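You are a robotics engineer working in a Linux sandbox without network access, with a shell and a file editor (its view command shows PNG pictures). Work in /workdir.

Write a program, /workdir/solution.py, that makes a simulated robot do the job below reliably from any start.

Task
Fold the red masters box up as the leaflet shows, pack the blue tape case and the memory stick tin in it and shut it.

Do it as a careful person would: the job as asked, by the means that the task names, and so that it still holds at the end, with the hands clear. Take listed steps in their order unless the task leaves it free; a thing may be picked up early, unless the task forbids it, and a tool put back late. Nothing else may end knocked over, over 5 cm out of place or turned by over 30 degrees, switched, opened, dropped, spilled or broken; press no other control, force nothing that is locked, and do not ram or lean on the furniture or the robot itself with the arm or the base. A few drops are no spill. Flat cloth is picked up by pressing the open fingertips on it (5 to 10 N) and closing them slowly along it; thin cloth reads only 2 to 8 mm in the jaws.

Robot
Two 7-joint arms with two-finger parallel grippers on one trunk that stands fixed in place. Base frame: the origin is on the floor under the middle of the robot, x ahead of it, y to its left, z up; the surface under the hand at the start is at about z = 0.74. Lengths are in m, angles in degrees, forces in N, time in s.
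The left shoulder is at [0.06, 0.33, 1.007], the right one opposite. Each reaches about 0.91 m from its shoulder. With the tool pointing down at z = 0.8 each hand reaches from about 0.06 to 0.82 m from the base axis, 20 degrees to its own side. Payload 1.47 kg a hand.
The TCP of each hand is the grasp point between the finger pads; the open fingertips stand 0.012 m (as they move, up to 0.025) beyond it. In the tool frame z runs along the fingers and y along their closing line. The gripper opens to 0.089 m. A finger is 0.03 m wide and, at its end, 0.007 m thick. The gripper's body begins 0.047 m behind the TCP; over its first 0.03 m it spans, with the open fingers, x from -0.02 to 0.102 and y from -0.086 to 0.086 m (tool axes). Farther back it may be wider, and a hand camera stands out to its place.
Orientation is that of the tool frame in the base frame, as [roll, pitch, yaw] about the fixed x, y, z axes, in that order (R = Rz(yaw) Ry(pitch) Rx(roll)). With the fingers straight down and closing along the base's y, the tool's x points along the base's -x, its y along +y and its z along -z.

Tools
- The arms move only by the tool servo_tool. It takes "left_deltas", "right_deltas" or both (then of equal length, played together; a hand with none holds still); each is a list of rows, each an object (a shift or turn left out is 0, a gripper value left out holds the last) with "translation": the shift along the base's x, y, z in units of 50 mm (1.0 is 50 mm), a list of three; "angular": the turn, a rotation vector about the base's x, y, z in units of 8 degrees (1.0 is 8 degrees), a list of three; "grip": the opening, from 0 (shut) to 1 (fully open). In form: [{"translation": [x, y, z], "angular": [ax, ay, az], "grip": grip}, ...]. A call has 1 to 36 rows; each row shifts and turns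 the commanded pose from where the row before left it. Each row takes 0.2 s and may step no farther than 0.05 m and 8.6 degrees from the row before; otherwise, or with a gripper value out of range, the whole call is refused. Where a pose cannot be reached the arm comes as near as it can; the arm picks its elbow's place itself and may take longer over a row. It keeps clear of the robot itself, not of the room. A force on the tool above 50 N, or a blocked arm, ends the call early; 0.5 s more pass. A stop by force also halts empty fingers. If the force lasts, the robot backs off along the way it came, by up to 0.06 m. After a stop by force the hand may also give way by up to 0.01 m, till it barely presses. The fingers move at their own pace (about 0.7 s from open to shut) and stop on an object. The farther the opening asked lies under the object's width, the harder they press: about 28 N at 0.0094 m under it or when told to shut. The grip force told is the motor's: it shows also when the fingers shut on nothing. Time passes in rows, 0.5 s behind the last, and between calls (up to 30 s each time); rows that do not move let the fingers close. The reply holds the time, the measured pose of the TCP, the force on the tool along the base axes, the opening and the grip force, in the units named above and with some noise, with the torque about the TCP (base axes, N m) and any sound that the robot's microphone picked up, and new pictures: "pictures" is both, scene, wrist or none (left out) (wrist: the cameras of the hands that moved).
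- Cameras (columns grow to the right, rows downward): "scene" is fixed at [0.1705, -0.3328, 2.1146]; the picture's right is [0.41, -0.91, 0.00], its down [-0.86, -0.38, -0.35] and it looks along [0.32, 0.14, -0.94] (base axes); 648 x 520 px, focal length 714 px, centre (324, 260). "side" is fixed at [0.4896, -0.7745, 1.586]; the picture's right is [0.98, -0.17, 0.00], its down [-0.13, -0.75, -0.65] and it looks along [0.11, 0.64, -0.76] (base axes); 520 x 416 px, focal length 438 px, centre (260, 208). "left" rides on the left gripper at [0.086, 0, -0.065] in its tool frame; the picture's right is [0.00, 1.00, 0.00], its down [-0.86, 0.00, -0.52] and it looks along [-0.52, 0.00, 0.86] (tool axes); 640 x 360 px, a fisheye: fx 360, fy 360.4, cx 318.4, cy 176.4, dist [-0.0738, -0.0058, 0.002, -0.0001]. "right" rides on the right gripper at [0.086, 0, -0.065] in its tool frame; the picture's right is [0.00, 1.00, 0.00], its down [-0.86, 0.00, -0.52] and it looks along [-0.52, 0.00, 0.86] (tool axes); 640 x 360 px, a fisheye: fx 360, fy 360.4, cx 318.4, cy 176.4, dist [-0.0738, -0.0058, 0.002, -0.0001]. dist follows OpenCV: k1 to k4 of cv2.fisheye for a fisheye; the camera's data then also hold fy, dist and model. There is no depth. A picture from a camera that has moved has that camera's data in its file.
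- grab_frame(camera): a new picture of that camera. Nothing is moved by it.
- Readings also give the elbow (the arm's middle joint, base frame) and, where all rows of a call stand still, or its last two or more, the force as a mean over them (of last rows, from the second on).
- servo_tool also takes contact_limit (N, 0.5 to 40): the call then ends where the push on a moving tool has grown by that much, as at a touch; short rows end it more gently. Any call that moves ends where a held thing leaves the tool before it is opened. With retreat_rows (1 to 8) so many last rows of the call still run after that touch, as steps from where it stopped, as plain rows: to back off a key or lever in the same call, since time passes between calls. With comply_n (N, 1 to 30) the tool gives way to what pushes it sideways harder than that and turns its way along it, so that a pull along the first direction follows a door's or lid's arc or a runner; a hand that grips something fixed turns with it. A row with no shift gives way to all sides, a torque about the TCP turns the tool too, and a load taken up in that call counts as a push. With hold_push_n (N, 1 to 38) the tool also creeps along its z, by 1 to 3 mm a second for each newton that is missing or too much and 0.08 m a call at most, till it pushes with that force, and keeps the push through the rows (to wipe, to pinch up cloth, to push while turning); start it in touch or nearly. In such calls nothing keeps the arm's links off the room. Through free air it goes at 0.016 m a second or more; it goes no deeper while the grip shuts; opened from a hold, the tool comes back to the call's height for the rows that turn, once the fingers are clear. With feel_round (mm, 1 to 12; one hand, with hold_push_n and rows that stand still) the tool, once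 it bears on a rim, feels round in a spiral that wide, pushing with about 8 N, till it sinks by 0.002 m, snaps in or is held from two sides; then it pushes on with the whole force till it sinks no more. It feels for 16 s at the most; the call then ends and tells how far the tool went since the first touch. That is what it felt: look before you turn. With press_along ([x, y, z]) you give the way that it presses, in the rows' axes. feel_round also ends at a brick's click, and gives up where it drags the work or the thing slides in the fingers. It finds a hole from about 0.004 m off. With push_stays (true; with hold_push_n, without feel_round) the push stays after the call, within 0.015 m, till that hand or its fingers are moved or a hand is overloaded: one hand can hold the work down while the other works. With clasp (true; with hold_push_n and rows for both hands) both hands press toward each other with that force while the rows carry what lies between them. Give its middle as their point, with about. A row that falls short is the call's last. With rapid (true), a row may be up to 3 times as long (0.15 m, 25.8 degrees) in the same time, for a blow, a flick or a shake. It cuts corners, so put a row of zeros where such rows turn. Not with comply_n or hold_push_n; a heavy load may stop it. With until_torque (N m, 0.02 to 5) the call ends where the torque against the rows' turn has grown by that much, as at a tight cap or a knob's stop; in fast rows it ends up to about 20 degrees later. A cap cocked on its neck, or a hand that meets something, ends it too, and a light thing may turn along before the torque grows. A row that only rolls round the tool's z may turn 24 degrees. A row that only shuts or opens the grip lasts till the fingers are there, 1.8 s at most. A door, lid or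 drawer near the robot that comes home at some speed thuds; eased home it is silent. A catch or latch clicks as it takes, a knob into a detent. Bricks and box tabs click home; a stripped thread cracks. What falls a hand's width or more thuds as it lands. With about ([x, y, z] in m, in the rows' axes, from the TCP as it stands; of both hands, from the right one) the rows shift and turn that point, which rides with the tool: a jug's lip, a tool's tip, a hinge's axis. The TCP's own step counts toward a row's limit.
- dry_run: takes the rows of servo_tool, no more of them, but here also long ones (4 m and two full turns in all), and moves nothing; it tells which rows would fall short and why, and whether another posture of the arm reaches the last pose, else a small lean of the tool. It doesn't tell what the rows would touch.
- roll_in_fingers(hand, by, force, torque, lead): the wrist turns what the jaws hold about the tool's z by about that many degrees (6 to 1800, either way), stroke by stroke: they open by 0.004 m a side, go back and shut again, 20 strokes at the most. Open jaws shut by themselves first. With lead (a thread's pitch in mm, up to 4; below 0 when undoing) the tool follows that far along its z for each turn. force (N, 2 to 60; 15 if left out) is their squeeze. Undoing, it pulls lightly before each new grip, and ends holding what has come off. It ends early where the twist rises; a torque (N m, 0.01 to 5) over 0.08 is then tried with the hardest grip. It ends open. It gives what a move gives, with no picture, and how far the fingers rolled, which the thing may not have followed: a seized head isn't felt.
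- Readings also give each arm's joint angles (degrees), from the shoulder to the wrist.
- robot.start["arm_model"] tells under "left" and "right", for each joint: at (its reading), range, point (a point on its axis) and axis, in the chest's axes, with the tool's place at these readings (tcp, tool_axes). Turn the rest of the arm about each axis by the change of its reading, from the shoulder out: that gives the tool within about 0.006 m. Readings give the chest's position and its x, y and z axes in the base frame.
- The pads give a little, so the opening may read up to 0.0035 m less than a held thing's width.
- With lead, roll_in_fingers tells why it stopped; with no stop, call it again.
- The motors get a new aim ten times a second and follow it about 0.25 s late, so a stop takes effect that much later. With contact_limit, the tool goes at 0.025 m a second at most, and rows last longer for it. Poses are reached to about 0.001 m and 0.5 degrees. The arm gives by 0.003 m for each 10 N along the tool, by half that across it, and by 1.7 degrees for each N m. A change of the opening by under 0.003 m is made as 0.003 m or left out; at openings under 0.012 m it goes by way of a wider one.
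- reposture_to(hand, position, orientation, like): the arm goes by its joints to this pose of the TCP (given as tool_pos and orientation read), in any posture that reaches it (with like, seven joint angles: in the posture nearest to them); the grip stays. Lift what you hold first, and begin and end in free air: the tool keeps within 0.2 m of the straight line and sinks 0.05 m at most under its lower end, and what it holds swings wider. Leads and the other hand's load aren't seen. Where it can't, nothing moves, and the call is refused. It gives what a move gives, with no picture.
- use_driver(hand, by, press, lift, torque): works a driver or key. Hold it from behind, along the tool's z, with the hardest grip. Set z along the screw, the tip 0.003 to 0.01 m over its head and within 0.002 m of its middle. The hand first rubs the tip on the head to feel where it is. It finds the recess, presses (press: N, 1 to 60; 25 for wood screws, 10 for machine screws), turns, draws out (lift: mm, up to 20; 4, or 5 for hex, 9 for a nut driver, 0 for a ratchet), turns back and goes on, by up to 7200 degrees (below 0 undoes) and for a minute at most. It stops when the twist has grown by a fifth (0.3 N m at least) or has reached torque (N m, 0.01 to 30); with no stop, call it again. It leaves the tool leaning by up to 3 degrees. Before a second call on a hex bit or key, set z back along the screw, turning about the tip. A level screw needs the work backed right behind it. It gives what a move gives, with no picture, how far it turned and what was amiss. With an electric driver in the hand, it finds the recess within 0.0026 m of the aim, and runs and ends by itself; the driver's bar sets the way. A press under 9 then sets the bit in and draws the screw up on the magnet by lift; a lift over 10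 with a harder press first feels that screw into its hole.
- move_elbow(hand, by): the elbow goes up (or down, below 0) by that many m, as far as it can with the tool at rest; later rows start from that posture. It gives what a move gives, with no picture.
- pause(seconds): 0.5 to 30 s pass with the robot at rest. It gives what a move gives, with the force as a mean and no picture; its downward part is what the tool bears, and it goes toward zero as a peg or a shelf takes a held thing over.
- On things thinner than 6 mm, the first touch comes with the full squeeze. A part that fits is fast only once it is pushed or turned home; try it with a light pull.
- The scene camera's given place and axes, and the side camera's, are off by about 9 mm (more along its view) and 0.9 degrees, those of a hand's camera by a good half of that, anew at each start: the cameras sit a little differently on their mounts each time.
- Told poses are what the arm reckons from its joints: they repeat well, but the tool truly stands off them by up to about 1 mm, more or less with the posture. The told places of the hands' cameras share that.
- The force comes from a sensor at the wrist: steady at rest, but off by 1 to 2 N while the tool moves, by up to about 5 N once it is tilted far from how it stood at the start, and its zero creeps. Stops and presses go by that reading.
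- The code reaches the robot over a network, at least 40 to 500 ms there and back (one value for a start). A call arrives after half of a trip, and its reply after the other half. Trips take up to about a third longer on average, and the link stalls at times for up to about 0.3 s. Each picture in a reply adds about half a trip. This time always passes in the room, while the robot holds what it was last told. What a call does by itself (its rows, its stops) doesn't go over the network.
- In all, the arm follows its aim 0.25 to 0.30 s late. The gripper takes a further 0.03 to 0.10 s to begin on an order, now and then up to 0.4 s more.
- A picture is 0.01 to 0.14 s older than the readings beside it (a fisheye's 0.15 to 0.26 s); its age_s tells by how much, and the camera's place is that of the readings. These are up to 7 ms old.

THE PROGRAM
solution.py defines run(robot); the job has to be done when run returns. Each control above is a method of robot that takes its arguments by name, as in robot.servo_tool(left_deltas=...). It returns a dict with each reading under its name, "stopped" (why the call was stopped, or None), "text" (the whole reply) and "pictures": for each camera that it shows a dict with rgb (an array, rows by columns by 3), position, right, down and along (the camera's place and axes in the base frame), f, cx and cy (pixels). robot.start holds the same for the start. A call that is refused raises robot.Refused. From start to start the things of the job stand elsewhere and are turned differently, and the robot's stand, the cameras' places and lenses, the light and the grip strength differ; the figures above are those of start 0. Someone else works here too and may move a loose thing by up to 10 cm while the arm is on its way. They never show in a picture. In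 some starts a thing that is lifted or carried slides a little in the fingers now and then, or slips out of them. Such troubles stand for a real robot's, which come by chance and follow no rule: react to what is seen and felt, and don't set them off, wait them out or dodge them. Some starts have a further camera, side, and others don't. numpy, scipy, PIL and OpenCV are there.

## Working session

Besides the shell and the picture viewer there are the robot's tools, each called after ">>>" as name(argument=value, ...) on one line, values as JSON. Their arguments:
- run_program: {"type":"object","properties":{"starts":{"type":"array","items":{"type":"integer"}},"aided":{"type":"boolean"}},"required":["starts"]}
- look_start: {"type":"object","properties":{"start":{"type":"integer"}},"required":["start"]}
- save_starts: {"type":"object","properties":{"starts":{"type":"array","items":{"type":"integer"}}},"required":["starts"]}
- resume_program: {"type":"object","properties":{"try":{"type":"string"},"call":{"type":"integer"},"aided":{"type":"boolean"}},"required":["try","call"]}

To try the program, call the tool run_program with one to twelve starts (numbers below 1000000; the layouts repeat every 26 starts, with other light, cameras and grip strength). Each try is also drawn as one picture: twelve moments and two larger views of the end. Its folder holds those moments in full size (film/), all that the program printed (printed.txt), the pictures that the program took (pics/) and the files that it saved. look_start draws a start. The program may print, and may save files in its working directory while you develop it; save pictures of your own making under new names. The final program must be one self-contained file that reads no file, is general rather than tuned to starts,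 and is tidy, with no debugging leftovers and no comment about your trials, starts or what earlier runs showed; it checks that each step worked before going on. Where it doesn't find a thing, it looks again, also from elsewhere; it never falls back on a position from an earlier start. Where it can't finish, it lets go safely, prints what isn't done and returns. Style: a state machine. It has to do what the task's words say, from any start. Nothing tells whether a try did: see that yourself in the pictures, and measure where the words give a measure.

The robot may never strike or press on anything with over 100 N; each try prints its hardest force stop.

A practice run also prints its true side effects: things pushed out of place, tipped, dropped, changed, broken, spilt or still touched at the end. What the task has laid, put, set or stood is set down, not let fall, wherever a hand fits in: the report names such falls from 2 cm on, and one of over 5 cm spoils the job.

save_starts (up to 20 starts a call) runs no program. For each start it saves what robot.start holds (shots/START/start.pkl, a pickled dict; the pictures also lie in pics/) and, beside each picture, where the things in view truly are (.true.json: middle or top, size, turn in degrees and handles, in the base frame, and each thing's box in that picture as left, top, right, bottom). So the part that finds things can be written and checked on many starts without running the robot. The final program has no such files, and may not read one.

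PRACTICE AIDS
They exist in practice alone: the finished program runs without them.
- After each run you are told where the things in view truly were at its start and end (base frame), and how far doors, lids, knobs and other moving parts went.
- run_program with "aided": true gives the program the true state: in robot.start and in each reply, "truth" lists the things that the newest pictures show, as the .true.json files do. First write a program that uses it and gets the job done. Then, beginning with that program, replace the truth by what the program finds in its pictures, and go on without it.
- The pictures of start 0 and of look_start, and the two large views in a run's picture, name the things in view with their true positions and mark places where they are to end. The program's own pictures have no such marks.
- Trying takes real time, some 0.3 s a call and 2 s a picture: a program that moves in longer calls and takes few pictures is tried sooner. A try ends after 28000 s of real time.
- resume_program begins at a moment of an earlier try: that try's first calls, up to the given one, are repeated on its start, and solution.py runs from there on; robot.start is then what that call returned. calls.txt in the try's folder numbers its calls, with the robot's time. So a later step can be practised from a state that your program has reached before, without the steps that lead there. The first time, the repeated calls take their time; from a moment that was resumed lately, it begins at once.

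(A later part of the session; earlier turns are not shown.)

>>> resume_program(try="044_start25", call=306, aided=true)

```text
start 25: the program ran to its end; ended at 482 s after 116 calls; force stops 0; side effects: none; picture: runs/046_start25/film.png
truly, at the start (base frame, m): red masters box middle [0.56, -0.007, 0.741], turned -96.0 degrees; blue tape case middle [0.416, 0.279, 0.748], turned -84.0 degrees; red masters box inside top [0.562, -0.007, 0.743], turned -96.0 degrees; memory stick tin middle [0.495, -0.238, 0.748], turned -86.0 degrees; red masters box right front ear middle [0.458, -0.108, 0.741], turned to 0.0 degrees (shut 90.0, open 0.0); red masters box right side middle [0.549, -0.117, 0.741], turned to 0.0 degrees (shut 90.0, open 0.0); red masters box right back ear middle [0.639, -0.126, 0.741], turned to 0.0 degrees (shut 90.0, open 0.0); red masters box left front ear middle [0.479, 0.112, 0.741], turned to 0.0 degrees (shut 90.0, open 0.0); red masters box front wall middle [0.469, 0.002, 0.741], turned to -0.0 degrees (shut 90.0, open 0.0); red masters box wall top middle [0.447, 0.004, 0.741], turned to 0.0 degrees (shut 90.0, open 0.0); red masters box inner wall middle [0.425, 0.006, 0.741], turned to 0.0 degrees (shut 90.0, open 0.0); red masters box left side middle [0.571, 0.103, 0.741], turned to 0.0 degrees (shut 90.0, open 0.0); red masters box back wall middle [0.65, -0.016, 0.741], turned to 0.0 degrees (shut 90.0, open 0.0); red masters box right lid wing middle [0.728, -0.125, 0.741], turned to 0.0 degrees (shut 90.0, open 0.0); red masters box left back ear middle [0.66, 0.094, 0.741], turned to 0.0 degrees (shut 90.0, open 0.0); box leaflet middle [0.776, -0.38, 0.873], turned -74.0 degrees
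truly, at the end (base frame, m): red masters box middle [0.526, -0.023, 0.741], turned 1.0 degrees; blue tape case middle [0.48, 0.413, 0.748], turned -85.0 degrees; red masters box inside top [0.526, -0.021, 0.743], turned 1.0 degrees; memory stick tin middle [0.495, -0.238, 0.748], turned -86.0 degrees; red masters box lid flap middle [0.522, 0.199, 0.822], turned to 96.8 degrees (shut 90.0, open 0.0); red masters box wall top middle [0.527, -0.091, 0.78], turned to 83.0 degrees (shut 90.0, open 0.0); red masters box lid middle [0.523, 0.145, 0.783], turned to 0.2 degrees (shut 90.0, open 0.0); red masters box front wall middle [0.527, -0.094, 0.761], turned to 89.2 degrees (shut 90.0, open 0.0); red masters box inner wall middle [0.527, -0.087, 0.762], turned to 95.8 degrees (shut 90.0, open 0.0); red masters box right lid wing middle [0.623, 0.148, 0.788], turned to 16.8 degrees (shut 90.0, open 0.0); red masters box left lid wing middle [0.422, 0.145, 0.786], turned to 8.6 degrees (shut 90.0, open 0.0); red masters box left side middle [0.434, -0.024, 0.761], turned to 89.6 degrees (shut 90.0, open 0.0); red masters box right side middle [0.617, -0.021, 0.761], turned to 89.7 degrees (shut 90.0, open 0.0); red masters box back wall middle [0.524, 0.067, 0.749], turned to 23.1 degrees (shut 90.0, open 0.0); red masters box left back ear middle [0.455, 0.048, 0.76], turned to 81.6 degrees (shut 90.0, open 0.0); red masters box right back ear middle [0.595, 0.05, 0.76], turned to 82.2 degrees (shut 90.0, open 0.0)
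truly, parts that move: red masters box right front ear turns from 90 (shut) to 0 (open) degrees: 0 at the start, 0 to 89.5 on the way, 89.5 at the end; red masters box right side turns from 90 (shut) to 0 (open) degrees: 0 at the start, 0 to 89.7 on the way, 89.7 at the end; red masters box right back ear turns from 90 (shut) to 0 (open) degrees: 0 at the start, 0 to 82.3 on the way, 82.2 at the end; red masters box left front ear turns from 90 (shut) to 0 (open) degrees: 0 at the start, 0 to 0 on the way, 0 at the end; red masters box front wall turns from 90 (shut) to 0 (open) degrees: -0 at the start, -0 to 89.2 on the way, 89.2 at the end; red masters box wall top turns from 90 (shut) to 0 (open) degrees: 0 at the start, 0 to 83 on the way, 83 at the end; red masters box inner wall turns from 90 (shut) to 0 (open) degrees: 0 at the start, 0 to 95.8 on the way, 95.8 at the end; red masters box left side turns from 90 (shut) to 0 (open) degrees: 0 at the start, 0 to 89.6 on the way, 89.6 at the end
```

```bash
cd /workdir && ./L; tail -1 runs/046*/calls.txt
```

```text
/workdir/runs/046_start25
[lid down] t=365.2 L[401.  100.5 120.3] w0 F[-0.1 -0.   0.1] R[168.4  -1.3   8.2] w0 F[-0.2 -1.3 -0.1] LS=90 RS=90 RF=90 LB=82 RB=82 FW=89 WT=83 IW=96 BW=22 LID=-1 [ 5. -0. 26.] 1.0 20
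[170.12  -2.35   3.56 -89.65 -28.7    0.45   0.  ]
[hold] t=369.0 L[400.7 101.  121. ] w0 F[-0.1 -0.   0.1] HF[-10.2   7.7  27.5] LID=0 [ 7. -1. 28.] 1.0 22
[ 0.52 -0.02  0.74] 91.0
z0 1.394817234515692
[pre 14.0 13.6] t=378.2 L[197.   91.1   2.9] w43 F[ 3.9 13.6  3.5] HF[-9.1  3.9 32.8]  [ 7. -3. 28.] 1.0 22
[pre 16.6 15.6] t=380.2 L[197.3  90.2   2.9] w43 F[ 3.7 15.6  4.6] HF[-8.4  3.  33.1]  [ 7. -4. 28.] 1.0 22
[lifted] t=382.1 L[197.6  88.7   8.4] w42 F[ 4.  12.2 -1.8] HF[-8.7  2.8 34.5] LW=11 [ 6. -5. 28.] 1.0 22
[lifted] t=384.2 L[197.6  85.6  16.9] w42 F[ 3.7 11.  -0.4] HF[-8.3  2.2 34.1] LW=27 [ 6. -5. 28.] 1.0 22
[lifted] t=387.4 L[194.   75.7  30.8] w40 F[-0.1  0.1  0.2] HF[-8.4  2.5 34.3] LW=9 [ 6. -5. 28.] 1.0 22
[behind] t=390.1 L[193.4 129.3   2.5] w0 F[-0.1  0.1  0.3] HF[-8.6  2.8 34.6]  [ 6. -5. 28.] 1.0 22
[top 168.6] t=396.2 L[194.1  72.9   7.3] w0 F[-0.1  0.1  0.2] HF[-8.2  2.6 34.4]  [ 6. -5. 28.] 1.0 22
[top 168.6] t=400.4 L[194.1  72.9   7.3] w0 F[-0.   0.1  0.2] HF[-8.1  2.5 34.3]  [ 6. -5. 28.] 1.0 22
[done] t=404.2 L[194.  122.7  69.7] w0 F[-0.2  0.   0.2] HF[-8.2  2.6 34.7]  [ 6. -5. 28.] 1.0 22
[ 0.53 -0.02  0.74] 91.0
z0 1.4948532826210705
[pre 14.0 16.0] t=413.8 L[195.9 -92.6  11.5] w43 F[ -1.9 -16.2  -0.7] HF[-6.1  1.8 33.8] RW=17 [ 6.  1. 28.] 1.0 22
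[lifted] t=415.8 L[196.  -89.4  19.2] w42 F[ -1.1 -11.7   1.1] HF[-6.   1.7 33.6] RW=33 [ 6.  1. 28.] 1.0 22
[lifted] t=417.7 L[196.  -85.9  24.2] w42 F[-0.3 -8.2  1.5] HF[-6.   1.7 33.7] RW=16 [ 6.  1. 28.] 1.0 22
[lifted] t=420.0 L[195.2 -77.5  30.7] w40 F[0.  0.1 0.2] HF[-5.8  1.3 33.4]  [ 6.  1. 28.] 1.0 22
[behind] t=422.7 L[ 195.6 -130.2    2.9] w0 F[-0.2  0.   0.1] HF[-6.3  1.9 34.1]  [ 6.  1. 28.] 1.0 22
[top 168.3] t=428.8 L[195.8 -73.    7.4] w0 F[-0.1  0.   0.2] HF[-5.8  1.4 33.5]  [ 6.  1. 28.] 1.0 22
[top 168.3] t=433.1 L[195.8 -73.    7.4] w0 F[-0.1  0.   0.2] HF[-5.7  1.3 33.4]  [ 6.  1. 28.] 1.0 22
[done] t=436.8 L[ 195.1 -121.9   70. ] w0 F[-0.2 -0.1  0.1] HF[-5.6  1.2 33.2]  [ 6.  1. 28.] 1.0 22
[ 0.53 -0.02  0.74] 91.0
z0 0.910422392711622
[pre 14.0 14.5] t=447.2 L[250.5  -0.1   5.7] w43 F[14.4  0.4 -0.3] HF[-5.9  1.3 33.4] FL=4 [ 6. -0. 28.] 1.0 22
[pre 15.7 16.1] t=449.1 L[250.3  -0.2   5.5] w43 F[16.   0.7  0. ] HF[-6.   1.3 33.5]  [ 6. -0. 28.] 1.0 22
[lifted] t=451.6 L[248.2  -0.2  13. ] w43 F[16.1  0.4  0.1] HF[-6.2  1.2 33.5] FL=19 [ 6. -0. 28.] 1.0 22
[lifted] t=453.5 L[243.6  -0.2  22.3] w42 F[11.4  1.4  2.9] HF[-5.8  1.2 33.4] FL=40 [ 6. -0. 28.] 1.0 22
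[lifted] t=455.9 L[233.3  -0.5  31.8] w40 F[-0.  -0.3  0. ] HF[-5.3  0.9 33.1] FL=19 [ 6. -0. 28.] 1.0 22
[behind] t=458.7 L[287.    0.    2.5] w0 F[ 0.1 -0.1  0.3] HF[-5.8  1.4 33.6]  [ 6. -0. 28.] 1.0 22
[top 156.7] t=465.2 L[230.8  -3.   11.2] w0 F[6.8 0.3 6.6] HF[-7.7  2.4 34.9] FL=153 [ 6. -0. 28.] 1.0 22
[top 165.6] t=467.9 L[229.9  -3.2   8.1] w0 F[6.2 0.4 6.8] HF[-7.7  2.3 34.9] FL=163 [ 6. -0. 28.] 1.0 22
[top 166.2] t=472.3 L[229.9  -3.2   7.9] w0 F[6.1 0.2 6.6] HF[-7.7  2.3 35. ]  [ 6. -0. 28.] 1.0 22
[done] t=476.0 L[278.1  -0.4  70.2] w0 F[-0.1 -0.1  0.1] HF[-7.1  1.6 35.3] FL=97 [ 6. -0. 28.] 1.0 22
[end] t=481.2 L[278.3  -1.   69.5] w0 F[ 0.1 -0.1  0.2] R[-99.6   0.9 120.1] w0 F[-0.2 -1.7  0.2] BW=23 [-1. -0.  1.] 1.0 0
422 481.6 s grab_frame
```

```bash
cd /workdir && ls && cat dev/lib2.py
```

```text
L
M
dev
pics
runs
shots
solution.py
start0
tools_truth.py
v
import re, numpy as np, cv2, time, pickle
from scipy.spatial.transform import Rotation as Rot
LOG=open('log.txt','w')
def print(*a):
    LOG.write(' '.join(str(x) for x in a)+'\n'); LOG.flush()
np.set_printoptions(suppress=True,precision=2,linewidth=200)
DOWN=Rot.from_euler('xyz',[180,0,0],degrees=True)   # camera toward +x
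def rz(a): return Rot.from_euler('z',a,degrees=True)
sind=lambda a:np.sin(np.radians(a))
cosd=lambda a:np.cos(np.radians(a))
def tiplen(w): return 12+np.sqrt(55**2-(35.465-(88.9-w)/2)**2)-42.04
def orient(az,lx=0,ly=0): return Rot.from_rotvec(np.radians([-ly,lx,0]))*rz(az)*DOWN
def P(x,y,z,az,lx=0,ly=0,w=0): return np.array([x,y,z,az,lx,ly,w],float)
def at(pt,off,az,lx=0,ly=0,w=0):
    """pose whose point off (box axes when upright, from tip centre) is at pt"""
    p=np.array(pt,float)-Rot.from_rotvec(np.radians([-ly,lx,0])).apply(np.array(off,float))
    return P(*p,az,lx,ly,w)
def pose(r,h):
    return np.array(r[h+'_tool_pos']), Rot.from_euler('xyz',r[h+'_orientation'],degrees=True)
class Kin:
    def __init__(s,start,h):
        m=start['arm_model'][h]; c=np.array(start['chest position']); A=np.array(start['chest axes']).T
        s.at=np.radians(m['at']); s.lim=np.radians(m['range'])
        s.pt=np.array(m['point'])@A.T+c; s.ax=np.array(m['axis'])@A.T; s.ax/=np.linalg.norm(s.ax,axis=1)[:,None]
        s.tcp=A@np.array(m['tcp'])+c; s.R=Rot.from_matrix(A@np.array(m['tool_axes']).T).as_matrix()
    def fk(s,q):
        R=np.eye(3); t=np.zeros(3); P=[];Z=[]
        for i in range(7):
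            P.append(R@s.pt[i]+t); Z.append(R@s.ax[i])
            Ri=Rot.from_rotvec(s.ax[i]*(q[i]-s.at[i])).as_matrix()
            t=R@(s.pt[i]-Ri@s.pt[i])+t; R=R@Ri
        return R@s.tcp+t,R@s.R,np.array(P),np.array(Z)
    def ik(s,p,R,q):
        q=np.array(q,float)
        for i in range(60):
            p0,R0,Pt,Z=s.fk(q)
            e=np.r_[p-p0,0.3*(R*Rot.from_matrix(R0).inv()).as_rotvec()]
            J=np.vstack([np.cross(Z,p0-Pt).T,0.3*Z.T])
            q+=np.clip(J.T@np.linalg.solve(J@J.T+1e-4*np.eye(6),e),-.3,.3)
        return q
SG={'left':1,'right':-1}
SHORT={'left side':'LS','right side':'RS','left front ear':'LF','right front ear':'RF','left back ear':'LB','right back ear':'RB','front wall':'FW','wall top':'WT','inner wall':'IW','back wall':'BW','lid':'LID','left lid wing':'LW','right lid wing':'RW','lid flap':'FL'}
DATA=[]
class X:
    def __init__(s,robot):
        s.last={}; s.holder=None; s.robot=robot; s.r=robot.start; s.T={}; s.upd(s.r)
        s.cmd={h:pose(s.r,h) for h in SG}; s.w={h:s.r[h+'_opening']*1000 for h in SG}
        if 'red masters box' not in s.T: s.look()
        s.frame()
    def upd(s,r):
        s.r=r; s.tr(r)
    def tr(s,r):
        for t in r.get('truth') or []: s.T[t['name'].replace('red masters box ','')]=t
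    def look(s,*cams):
        for c in cams or ('side','scene'): s.tr(s.robot.grab_frame(camera=c))
    def frame(s):
        b=s.T['red masters box']; s.c=np.array(b['centre'][:2]+[0.74]); s.yaw=(b['yaw']+270)%360-180; s.B=rz(s.yaw)
    def sync(s,h): s.cmd[h]=pose(s.r,h)
    def world(s,q):
        R=s.B*orient(*q[3:6])
        return s.c+s.B.apply(q[:3]/1000)-R.apply([0,0,tiplen(q[6])/1000]),R
    def local(s,h,meas=False):
        p,R=pose(s.r,h) if meas else s.cmd[h]
        w=s.r[h+'_opening']*1000 if meas else s.w[h]
        t=s.B.inv().apply(p+R.apply([0,0,tiplen(w)/1000])-s.c)*1000
        Rb=s.B.inv()*R; u=-Rb.apply([0,0,1]); a=np.degrees(np.arccos(np.clip(u[2],-1,1))); l=u[:2]/max(1e-9,np.hypot(*u[:2]))*a
        v=(Rot.from_rotvec(np.radians([-l[1],l[0],0])).inv()*Rb).apply([1,0,0])
        az=np.degrees(np.arctan2(v[1],v[0])); mid=-35*SG[h]-s.yaw
        return P(*t,(az-mid+180)%360-180+mid,*l,w)
    def home(s,h,q):
        p,R=s.world(q); sg=SG[h]
        k=Kin(s.robot.start,h)
        q0=np.radians([35,10,0,110,0,60,sg*(q[3]+s.yaw)+35])
        like=np.degrees(k.ik(p,R,q0))
        s.upd(s.robot.reposture_to(hand=h,position=list(p),orientation=list(R.as_euler('xyz',degrees=True)),like=list(like)))
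        s.sync(h)
    def go(s,left=None,right=None,step=45,astep=8,still=0,**kw):
        W={h:(w if isinstance(w,list) else [w]) for h,w in (('left',left),('right',right)) if w is not None}
        K=max(len(w) for w in W.values())
        rows={h:[] for h in W}; aims={h:[] for h in W}; cur={h:s.local(h) for h in W}
        for k in range(K):
            seg={h:(cur[h],w[min(k,len(w)-1)]) for h,w in W.items()}
            n=int(max(max(1,np.ceil((np.linalg.norm(b[:3]-a[:3])+0.45*np.linalg.norm(b[4:6]-a[4:6]))/step-1e-6),np.ceil(np.linalg.norm(b[3:6]-a[3:6])/astep-1e-6)) for a,b in seg.values()))
            for h,(a,b) in seg.items():
                for i in range(1,n+1):
                    q=a+(b-a)*i/n; p1,R1=s.world(q); p0,R0=s.cmd[h]
                    o={'translation':list((p1-p0)/0.05),'angular':list(np.degrees((R1*R0.inv()).as_rotvec())/8)}
                    if abs(q[6]-s.w[h])>1e-6: o['grip']=float(np.clip(q[6]/88.9,0,1))
                    rows[h].append(o); aims[h].append((p1,R1,q[6])); s.cmd[h]=(p1,R1); s.w[h]=q[6]
                cur[h]=b
        for h in rows: rows[h]+=[{'translation':[0,0,0]}]*still; aims[h]+=[(*s.cmd[h],s.w[h])]*still
        N=len(next(iter(rows.values())))
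        pic=kw.pop('pictures','none')
        i=0
        while i<N:
            r=s.robot.servo_tool(**{h+'_deltas':v[i:i+36] for h,v in rows.items()},pictures=pic if i+36>=N else 'none',**kw)
            s.upd(r)
            for l in r['text'].split('\n'):
                if any(k in l for k in ('reach','sound','heard','clear','click')): print('   !',l[:200])
            if r['stopped'] and 'held thing left' in r['stopped']:
                k=i+int(re.search(r'row (\d+)',r['stopped']).group(1))-1
                k=min(k,N-1); print('   (slip',k,N,')')
                for h in rows:
                    p0,R0=pose(r,h); p1,R1,w1=aims[h][min(k,len(aims[h])-1)]
                    d=(p1-p0)/0.05; a=np.degrees((R1*R0.inv()).as_rotvec())/8
                    m=int(max(np.linalg.norm(d),np.linalg.norm(a)))+1
                    rows[h][k:k+1]=[{'translation':list(d/m),'angular':list(a/m),'grip':float(np.clip(w1/88.9,0,1))}]*m
                    aims[h][k:k+1]=[(p1,R1,w1)]*m
                N=max(len(v) for v in rows.values())
                for h in rows: rows[h]+=[{'translation':[0,0,0]}]*(N-len(rows[h]))
                i=k; r['stopped']=None; continue
            if r['stopped']:
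                if 'as was asked' not in r['stopped']: print('   STOP',r['stopped'][:200])
                if 'passed its limit' in r['stopped']: raise RuntimeError('force stop')
                break
            i+=36
        if r['stopped'] or 'out of reach' in r['text'] or 'hold_push_n' in kw:
            for h in rows: s.sync(h)
        return r
    def mv(s,h,q,**kw): return s.go(**{h:q},**kw)
    def Fb(s,h):
        return np.round(s.B.inv().apply(s.r.get(h+'_mean force',s.r[h+'_wrist_force'])),1)
    def st(s,tag,look=True,hs=('left','right')):
        if look: s.look()
        b=s.T['red masters box']
        for h in SG:
            if h!=s.holder:
                p,R=pose(s.r,h); DATA.append(dict(tag=tag,h=h,q=s.r[h+'_joint angles'],F=s.r.get(h+'_mean force',s.r[h+'_wrist_force']),M=s.r[h+'_wrist_torque'],dp=p-s.cmd[h][0],dr=(R*s.cmd[h][1].inv()).as_rotvec()))
        pickle.dump(DATA,open('data.pkl','wb'))
        print(f"[{tag}] t={s.r['time']}",*[(f"{h[0].upper()}{np.round(s.local(h,True)[:3],1)} w{s.r[h+'_opening']*1000:.0f} " if h!=s.holder else 'H')+f"F{s.Fb(h)}" for h in hs],' '.join(f"{v}={s.T[n]['now']:.0f}" for n,v in SHORT.items() if n in s.T and abs(s.T[n]['now']-s.last.get(n,0))>0.9 and not s.last.update({n:s.T[n]['now']})),np.round(s.B.inv().apply(np.array(b['centre'])-s.c)*1000),b['yaw'],b['tilt'])
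    def hold(s,h,q,n=35,bias=(0,0)):
        u=q.copy(); u[2]=60; d=q.copy(); d[2]=5+15*abs(sind(q[5]))
        s.mv(h,[u,d],still=1)
        rad=s.cmd[h][0][:2]-np.array([0.06,0.33*SG[h]]); rad/=np.linalg.norm(rad)
        F=-0.35*n*np.r_[rad,0]+s.B.apply([bias[0],bias[1],0])
        v=F/1.5/50/6
        z=[{'translation':[0,0,0]}]
        r=s.robot.servo_tool(**{h+'_deltas':z*3+[{'translation':list(v)}]*6+z*3},hold_push_n=n,push_stays=True,press_along=[0,0,-1])
        s.upd(r); s.sync(h); s.holder=h
        if r['stopped']: print('   STOP',r['stopped'])
    def up(s,h,z=70):
        q=s.local(h); q[2]=z; s.holder=None if s.holder==h else s.holder
        s.mv(h,q,still=1); s.sync(h); s.mv(h,q,still=1)
```

```bash
cd /workdir && cat dev/steps2.py dev/steps3.py dev/steps4.py dev/e9.py
```

```text
def side(x,h,tops=(149,)):
    g=SG[h]; az=90*g
    T=lambda y,z:P(0,g*(y+15),z,az)
    x.mv(h,[T(137,60),T(137,4)],still=1)
    x.mv(h,T(137,-6),step=2,contact_limit=2)
    z0=x.local(h,True)[2]
    pre=14
    x.mv(h,T(129.5-pre,z0-0.3),step=4,still=1)
    x.st('pre',False)
    x.mv(h,[T(91.5+(38-pre)*cosd(a),z0+(38-pre*np.interp(a,[0,50],[0,0.6]))*sind(a)) for a in range(5,56,5)])
    x.st('lifted')
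    arc=lambda a,r=30:T(91.5+r*cosd(a)+1.5*sind(a),1.5+r*sind(a)-1.5*cosd(a))
    x.mv(h,[T(135,25),T(135,4)],step=15)
    x.mv(h,[T(126,8),T(120,18),T(108,26)],step=8)
    def ang():
        q=x.local(h,True); dy=91.5-(g*q[1]-15); dz=q[2]-1.5
        return 180-np.degrees(np.arctan2(dz,dy)-1.5/np.hypot(dy,dz))
    top=tops[0]; c=top+4
    x.mv(h,[arc(a) for a in np.linspace(90,c,5)],step=8,still=8)
    for i in range(3):
        e=top-ang(); x.st(f'top {ang():.1f}')
        if e<1: break
        c+=e; x.mv(h,arc(c),still=6)
    x.upd(x.robot.pause(seconds=3)); x.st(f'top {ang():.1f}')
    x.mv(h,[arc(a) for a in np.linspace(top,90,5)]+[T(110,30),T(120,70)],step=10); x.st('side done')
def ear(x,h,e,top=145):
    g=SG[h]; az=90*g
    def T(a,z=None,r=28):
        if z is None: z=np.interp(a,[60,110,130],[6,14,7])
        u=np.array([e*cosd(a),-g*sind(a)]); n=np.array([e*sind(a),g*cosd(a)])
        c=np.array([68*e,g*93])+r*u+(1.5+abs(n[0])*7+abs(n[1])*15)*n
        return P(*c,z,az)
    x.mv(h,[T(-55,70),T(-55)])
    x.mv(h,[T(a) for a in range(-45,top+1,10)],still=12); x.st('ear in')
    x.mv(h,[T(a) for a in range(top-20,59,-20)]+[T(60,70)]); x.st('ear rel')
def carry(x,h,tx,ty,tyaw,az=0):
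    g=SG[h]
    x.mv(h,[P(0,93*g,70,az,w=36),P(0,93*g,14,az,w=36),P(0,93*g,14,az,w=0)],still=4); x.st('pinched')
    d=np.array([tx,ty,0.74])-x.c; da=tyaw-x.yaw
    k=int(max(np.linalg.norm(d)/0.02,abs(da)/5))+1
    q=x.local(h); rows=[]
    for i in range(k):
        x.c=x.c+d/k; x.yaw+=da/k; x.B=rz(x.yaw)
        p1,R1=x.world(q); p0,R0=x.cmd[h]; x.cmd[h]=(p1,R1)
        rows.append({'translation':list((p1-p0)/0.05),'angular':list(np.degrees((R1*R0.inv()).as_rotvec())/8)})
    x.upd(x.robot.servo_tool(**{h+'_deltas':rows})); print(x.r['stopped']); x.st('carried')
    x.mv(h,[P(0,93*g,14,az,w=30)],still=2); x.mv(h,[P(0,93*g,70,az,w=30),P(0,160*g,70,90*g,w=0)]); x.st('let go'); x.frame(); print(x.c,x.yaw)
def at2(pt,off,az,lx=0,ly=0,w=0):
    return at(pt,rz(az).apply(off),az,lx,ly,w)
def front(x,h,y=5):
    g=SG[h]; w=44; s=-g; y=g*y          # finger 1 (side s) lifts first
    def W(px,z1,dz,d,lx=0):
        """leading face at px; finger 1 at height z1, finger 2 lower by dz; d>0: finger 1 leads"""
        ly=-s*np.degrees(np.arcsin(dz/51))
        return at([px-25*abs(sind(d)),y,z1-dz*22/51],[15,0,0],-s*d,lx,ly,w)
    x.mv(h,[W(-160,60,0,5),W(-160,4,0,5)],still=1)
    x.mv(h,W(-160,-6,0,5),step=2,contact_limit=2)
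    z0=x.local(h,True)[2]; print('z0',z0)
    X0=-152+7
    x.mv(h,W(X0,z0+1.5,0,5),step=4,still=2); x.st('pre')
    x.mv(h,W(X0+1,z0+15,11,5),step=3,astep=3,still=2); x.st('raised')
    x.mv(h,[W(X0+1,z0+15,11,0),W(X0+1,z0+15,11,-5)],astep=3,still=2); x.st('swapped')
    x.mv(h,[W(X0+1,z0+5,0,-5),W(X0+1,z0+5,0,0)],astep=4,still=2); x.st('level')
    def arc(a):
        E=np.array([-71.5-80.5*cosd(a)-1.5*sind(a),1.5+80.5*sind(a)-1.5*cosd(a)])
        l=np.interp(a,[10,30],[0,20]); k=np.interp(a,[10,50],[8,18])
        if a<=70: return W(*(E+k*np.array([sind(l),-cosd(l)])+[np.interp(a,[10,30],[6,4]),0]),0,0,-l)
        return W(-71.5-62*cosd(a)-1.5*sind(a)+4,1.5+62*sind(a),0,0,-20)
    for aa in ((15,20),(25,30),(40,50,60),(70,80,90)):
        x.mv(h,[arc(a) for a in aa],step=6,astep=5); x.st(f'lift {aa[-1]}')
    x.mv(h,[arc(a) for a in (70,50,35)]+[W(-165,40,0,0)],step=15); x.st('rel')
def roll(x,h,y=5):
    g=SG[h]; az=90*g; w=40
    T=lambda px,z,w=w,lx=0:at([px,g*y,z],[w/2+7,0,0],az,lx,0,w)   # outer tip corner of rear finger
    U=lambda px,z,w=w,lx=0:at([px,g*y,z],[w/2,0,0],az,lx,0,w)   # pad tip corner of rear finger
    x.mv(h,[T(-150,45)])
    x.mv(h,[T(-71.5-66*cosd(a)-1.5*sind(a),1.5+66*sind(a)) for a in range(40,91,10)],step=10); x.st('wall up')
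    for px,z in ((-62,68),(-54,68),(-47,67),(-41,63),(-37,56),(-35,48),(-35,38)):
        x.mv(h,T(px,z),step=5,still=1); x.st(f'roll {px} {z}')
    r=24
    for f in (105,120,135,150,165,180):
        px=-64.7+r*sind(f)-1.5*cosd(f)
        x.mv(h,U(px,39.6+r*cosd(f)+1.5*sind(f)-2,px+73),step=4,still=2); x.st(f'roll {f}'); print(x.r[h+'_grasp_force'])
    x.mv(h,P(-68,g*y,14,az,w=0),still=3); x.st('pinch');print(x.r[h+'_opening'],x.r[h+'_grasp_force'])
    x.mv(h,P(-68,g*y,14,az,w=40),still=2); x.st('open'); x.up(h,70); x.st('up')
def fold(x,h,c,n,L,az,top,pre=14,lean=7,w=40,push=16):
    c=np.array(c,float); n=np.array(n,float); r=L-7
    def U(d,z): return at([*(c+n*d),z],[*(n*w/2),0],az,*(n*lean),w)
    T=lambda d,z:P(*(c+n*(d+7)),z,az)
    x.mv(h,[U(L+6,60),U(L+6,4)],still=1)
    x.mv(h,U(L+6,-6),step=2,contact_limit=2)
    z0=x.local(h,True)[2]-U(0,0)[2]; print('z0',z0)
    F0=x.Fb(h)[:2]@n
    x.mv(h,[U(L-pre,z0),U(L-pre,z0+3)],step=4,still=2)
    for i in range(3):
        f=x.Fb(h)[:2]@n-F0; x.st(f'pre {pre:.1f} {f:.1f}')
        if f>push-1.5: break
        pre+=min(8,(push-f)*1.1); x.mv(h,U(L-pre,z0+3),step=4,still=2)
    for aa in ((5,10,15),(20,25,30),(35,40,45,50,55)):
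        x.mv(h,[U(L*cosd(a)-pre*np.interp(a,[25,55],[1,0.5]),z0+3+L*sind(a)) for a in aa])
        x.st('lifted')
    arc=lambda a:T(r*cosd(a)+1.5*sind(a),1.5+r*sind(a)-1.5*cosd(a))
    x.mv(h,[U(L+6,L*.66),U(L+10,30),T(L+6,30),T(L+6,3)],step=15); x.st('behind')
    x.mv(h,[T(L-4,5),arc(40),arc(60)],step=8)
    def ang():
        q=x.local(h,True); dy=7-(q[:2]-c)@n; dz=q[2]-1.5
        return 180-np.degrees(np.arctan2(dz,dy)-1.5/np.hypot(dy,dz))
    k=top+4
    x.mv(h,[arc(a) for a in np.linspace(80,k,7)],step=8,still=8)
    for i in range(3):
        e=top-ang(); x.st(f'top {ang():.1f}')
        if e<1: break
        k+=e; x.mv(h,arc(k),still=6)
    x.upd(x.robot.pause(seconds=3)); x.st(f'top {ang():.1f}')
    x.mv(h,[arc(a) for a in np.linspace(top,90,5)]+[T(18,30),T(28,70)],step=10); x.st('done')
def carry2(x,h,q,tx,ty,tyaw):
    u=q.copy(); u[2]=70; u[6]=40; d=q.copy(); d[6]=40
    x.mv(h,[u,d,q],still=4); x.st('pinched')
    d=np.array([tx,ty,0.74])-x.c; da=tyaw-x.yaw
    k=int(max(np.linalg.norm(d)/0.02,abs(da)/5))+1
    q=x.local(h); rows=[]
    for i in range(k):
        x.c=x.c+d/k; x.yaw+=da/k; x.B=rz(x.yaw)
        p1,R1=x.world(q); p0,R0=x.cmd[h]; x.cmd[h]=(p1,R1)
        rows.append({'translation':list((p1-p0)/0.05),'angular':list(np.degrees((R1*R0.inv()).as_rotvec())/8)})
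    x.upd(x.robot.servo_tool(**{h+'_deltas':rows})); print(x.r['stopped']); x.st('carried')
def tilt(x,h,top):
    q=x.local(h)
    T=lambda a:at([71.5,q[1],1.5],[71.5-q[0],0,1.5-q[2]],q[3],a,0,0)
    for aa in ((10,20),(30,40),(50,),(60,),(70,),(80,)):
        if aa[-1]<=top: x.mv(h,[T(a) for a in aa],astep=5,step=15); x.st(f'tilt {aa[-1]}'); print(x.r[h+'_joint angles'],x.r[h+'_wrist_torque'])
    x.mv(h,[T(a) for a in range(top-10,-1,-10)],astep=5,step=15,still=1); x.st('back')
    q[6]=40; x.mv(h,q,still=2); q[2]=70; x.mv(h,q); x.st('let go'); x.frame(); print(x.c,x.yaw)
def holdlid(x,h,s=90,y=0,lean=-28,a0=35,n=35):
    T=lambda a:at([71.5+s*cosd(a),y,5+s*sind(a)],[-7,0,0],-90,lean,0,0)
    u=T(a0); u[2]+=50
    x.mv(h,[u,T(a0)]); x.mv(h,[T(a) for a in np.linspace(a0,0,6)],step=6,still=2); x.st('lid down')
    z=[{'translation':[0,0,0]}]
    r=x.robot.servo_tool(**{h+'_deltas':z*12},hold_push_n=n,push_stays=True,press_along=[0,0,-1])
    x.upd(r); x.sync(h); x.holder=h; print(x.local(h,True))
def run(robot):
    x=X(robot)
    x.home('left',P(0,200,150,90)); x.home('right',P(0,-200,150,-90))
    x.hold('right',P(0,-40,0,-90,w=55),bias=(0,7)); x.st('hold'); x.frame()
    side(x,'left')
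    x.up('right'); x.go(right=P(0,-160,70,-90)); x.look(); x.frame()
    carry(x,'left',0.51,0.05,0)
    x.hold('left',P(0,40,0,90,w=55),bias=(0,-7)); x.st('hold'); x.frame()
    side(x,'right')
    ear(x,'right',-1); ear(x,'right',1)
    x.go(right=P(0,-160,70,-90));x.up('left'); x.go(left=P(0,160,70,90)); x.look(); x.frame()
    x.hold('right',P(0,-40,0,-90,w=55)); x.st('hold'); x.frame()
    ear(x,'left',-1); ear(x,'left',1)
    x.go(left=P(0,160,70,90));x.up('right',70); x.go(right=P(0,-160,70,-90)); x.st('end')
    x.frame()
    x.hold('left',P(30,40,0,90,0,18,w=25),bias=(-2,0)); x.st('hold'); x.frame()
    front(x,'right'); x.frame(); roll(x,'right')
```

```bash
cd /workdir && cat dev/e12.py dev/e13.py dev/e16.py dev/e17.py; sed -n '/^def run/,$p' runs/037_start25/solution.py; cat dev/cam.py; cat L M; ls runs
```

```text
def roll(x,h,y=5):
    g=SG[h]; w=44
    C=lambda px,z,lx=0:at([px,g*y,z],[15,0,0],0,lx,0,w)
    R=lambda px,z,lx=0:at([px,g*y,z],[-15,0,0],0,lx,0,w)
    x.mv(h,[C(-150,45)])
    x.mv(h,[C(-71.5-66*cosd(a)-1.5*sind(a),1.5+66*sind(a)) for a in range(40,91,10)],step=10); x.st('wall up')
    for px,z,lx in ((-58,67,0),(-48,62,0),(-42,54,0),(-38,46,0),(-36,38,0),(-36,32,0),(-36,26,0)):
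        x.mv(h,C(px,z,lx),step=5,still=1); x.st(f'roll {px} {z}')
    x.mv(h,[C(-36,39),R(-44,38)],step=6,still=1); x.st('slid')
    for f in (105,120,135,150,165,180,190,200):
        r=np.interp(f,[90,180],[21,29])
        px=-64.7+r*sind(f)-1.5*cosd(f)
        x.mv(h,R(px,max(10,39.6+r*cosd(f)+1.5*sind(f)-3)),step=4,still=2); x.st(f'roll {f}')
    x.upd(x.robot.pause(seconds=3)); x.st('held')
    x.mv(h,[R(-55,12),R(-40,20),R(-25,35),R(-20,70)],step=8); x.st('up')
def run(robot):
    x=X(robot); x.holder='left'
    x.look(); x.frame(); roll(x,'right')
def chain(fw,wt,iw,r,off=1.5):
    d=lambda a:np.array([-cosd(a),sind(a)])
    a=fw+wt+iw
    return np.array([-71.5,1.5])+38.1*d(fw)+6.8*d(fw+wt)+r*d(a)+off*d(a-90)
def roll2(x,h,y=5):
    g=SG[h]; az=90*g
    def R(p,l,w): return at([p[0],g*y,p[1]],[w/2,0,0],az,l,0,w)
    def Q(px,z,l): return R((px,z),l,(px+75)/cosd(l))
    r=21
    x.mv(h,[R((-80,85),-20,40),R(chain(53,57,24,r,6),-20,40)]+[R(chain(fw,57,24,r),-20,40) for fw in (60,70,80,88)],step=8); x.st('fw')
    x.mv(h,[Q(-45,41,-20),Q(-45,32,-15),Q(-45,22,-8),Q(-47,12,0)],step=4,astep=3,still=2); x.st('down')
    for px,z in ((-52,11),(-56,14),(-60,18),(-63,21),(-66,25)):
        x.mv(h,Q(px,z,0),step=2,still=1); x.st(f'close {px} {z}'); print(x.r[h+'_grasp_force'],x.r[h+'_opening'])
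    x.mv(h,Q(-66,12,0),step=2,still=1); x.st('down'); print(x.r[h+'_grasp_force'],x.r[h+'_opening'])
    x.mv(h,P(-68,g*y,12,az,w=0),still=3); x.st('pinch');print(x.r[h+'_opening'],x.r[h+'_grasp_force'])
    x.mv(h,P(-68,g*y,12,az,w=40),still=2); x.st('open'); x.up(h,70); x.st('up')
def run(robot):
    x=X(robot); x.holder='left'
    x.look(); x.frame(); roll2(x,'right')
def run(robot):
    x=X(robot); x.look(); x.frame()
    x.go(left=P(100,400,150,90),right=P(-68,-60,80,-90))
    carry2(x,'right',P(-68,30,18,-90),0.52,-0.04,90)
    tilt(x,'right',80)
def lidframe(x):
    x.look(); t=x.T['lid']; x.yaw=90+(x.T['red masters box']['yaw']); x.B=rz(x.yaw); x.c=np.array(t['pivot'][:2]+[0.74])-x.B.apply([0.1096,0,0]); print(x.c,x.yaw)
def run(robot):
    x=X(robot); x.look(); x.frame()
    x.mv('left',[P(420,100,120,0,w=85),P(305,110,120,5,w=85),P(305,110,2,5,w=85),P(305,110,2,5,w=50)],still=3); x.mv('left',[P(305,110,30,5,w=50),P(440,20,30,5,w=50),P(440,20,2,5,w=50),P(440,20,2,5,w=85)],still=3); x.mv('left',P(400,100,120,0))
    holdlid(x,'right'); x.st('hold')
    lidframe(x)
    x.mv('left',P(250,150,100,0))
    fold(x,'left',(195,87),(0,1),29.5,0,163)
    x.mv('left',[P(300,120,80,0),P(300,-120,80,0)]); lidframe(x)
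    fold(x,'left',(195,-87),(0,-1),29.5,0,163)
    x.mv('left',[P(300,-120,80,0),P(300,0,80,-90)]); lidframe(x)
    fold(x,'left',(242.5,0),(1,0),31,-90,165)
    x.up('right',90); x.go(right=P(-100,0,120,-90)); x.st('end')
def run(robot):
    x=X(robot); x.holder='left'
    x.look(); x.frame(); roll(x,'right')
import numpy as np, cv2, json
def loadpic(path):
    c=json.load(open(path[:-4]+'.json')); c['rgb']=cv2.imread(path)[:,:,::-1].copy(); return c
def project(c,P):
    Q=(P-np.array(c['position']))@np.array([c['right'],c['down'],c['along']]).T
    if c.get('model')=='fisheye':
        r=np.hypot(Q[...,0],Q[...,1]); th=np.arctan2(r,Q[...,2]); k=c['dist']
        td=th*(1+k[0]*th**2+k[1]*th**4+k[2]*th**6+k[3]*th**8)/np.maximum(r,1e-9)
        return np.stack([c['f']*Q[...,0]*td+c['cx'],c['fy']*Q[...,1]*td+c['cy']],-1)
    return np.stack([c['f']*Q[...,0]/Q[...,2]+c['cx'],c['f']*Q[...,1]/Q[...,2]+c['cy']],-1)
def ortho(c,cen,yaw,xr,yr,res,z=0.743):
    xs=np.arange(xr[0],xr[1],res); ys=np.arange(yr[1],yr[0],-res)
    X,Y=np.meshgrid(xs,ys); a=np.radians(yaw)
    P=np.stack([cen[0]+(X*np.cos(a)-Y*np.sin(a))/1e3,cen[1]+(X*np.sin(a)+Y*np.cos(a))/1e3,X*0+z],-1)
    uv=project(c,P).astype(np.float32)
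    return cv2.remap(c['rgb'],uv[...,0],uv[...,1],cv2.INTER_CUBIC)
#!/bin/bash
d=$(ls -d /workdir/runs/* | sort -V | tail -1); echo $d; cut -c1-${1:-250} $d/log.txt
#!/usr/bin/env python3
# montage of the last run's pictures: ./M cam [cols] [scale] [first] [count]
import sys,glob,cv2,numpy as np
run=sorted(glob.glob('/workdir/runs/*'))[-1]
a=sys.argv[1:]+[None]*5
fs=sorted(glob.glob(f'{run}/pics/*_{a[0]}.png'),key=lambda f:int(f.split('/')[-1].split('_')[0])); cols=int(a[1] or 3); sc=float(a[2] or .75)
fs=fs[int(a[3] or 0):][:int(a[4] or 12)]
ims=[]
for f in fs:
    im=cv2.resize(cv2.imread(f),None,fx=sc,fy=sc,interpolation=cv2.INTER_AREA); cv2.putText(im,f.split('/')[-1][:-4],(4,14),0,.5,(0,255,255),1); ims.append(im)
while len(ims)%cols: ims.append(ims[0]*0)
cv2.imwrite('/workdir/v/m.png',np.vstack([np.hstack(ims[i:i+cols]) for i in range(0,len(ims),cols)]))
003_start0
004_start0
005_start25
006_start25
007_start25
008_start25
009_start25
010_start25
011_start25
012_start24
013_start25
014_start25
015_start25
016_start25
017_start25
018_start25
019_start25
020_start25
021_start25
022_start25
023_start25
024_start25
025_start25
026_start25
027_start25
028_start25
029_start25
030_start25
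031_start25
032_start25
033_start25
034_start25
035_start25
036_start25
037_start25
038_start25
039_start25
040_start25
041_start25
042_start25
043_start25
044_start25
045_start25
046_start25
```

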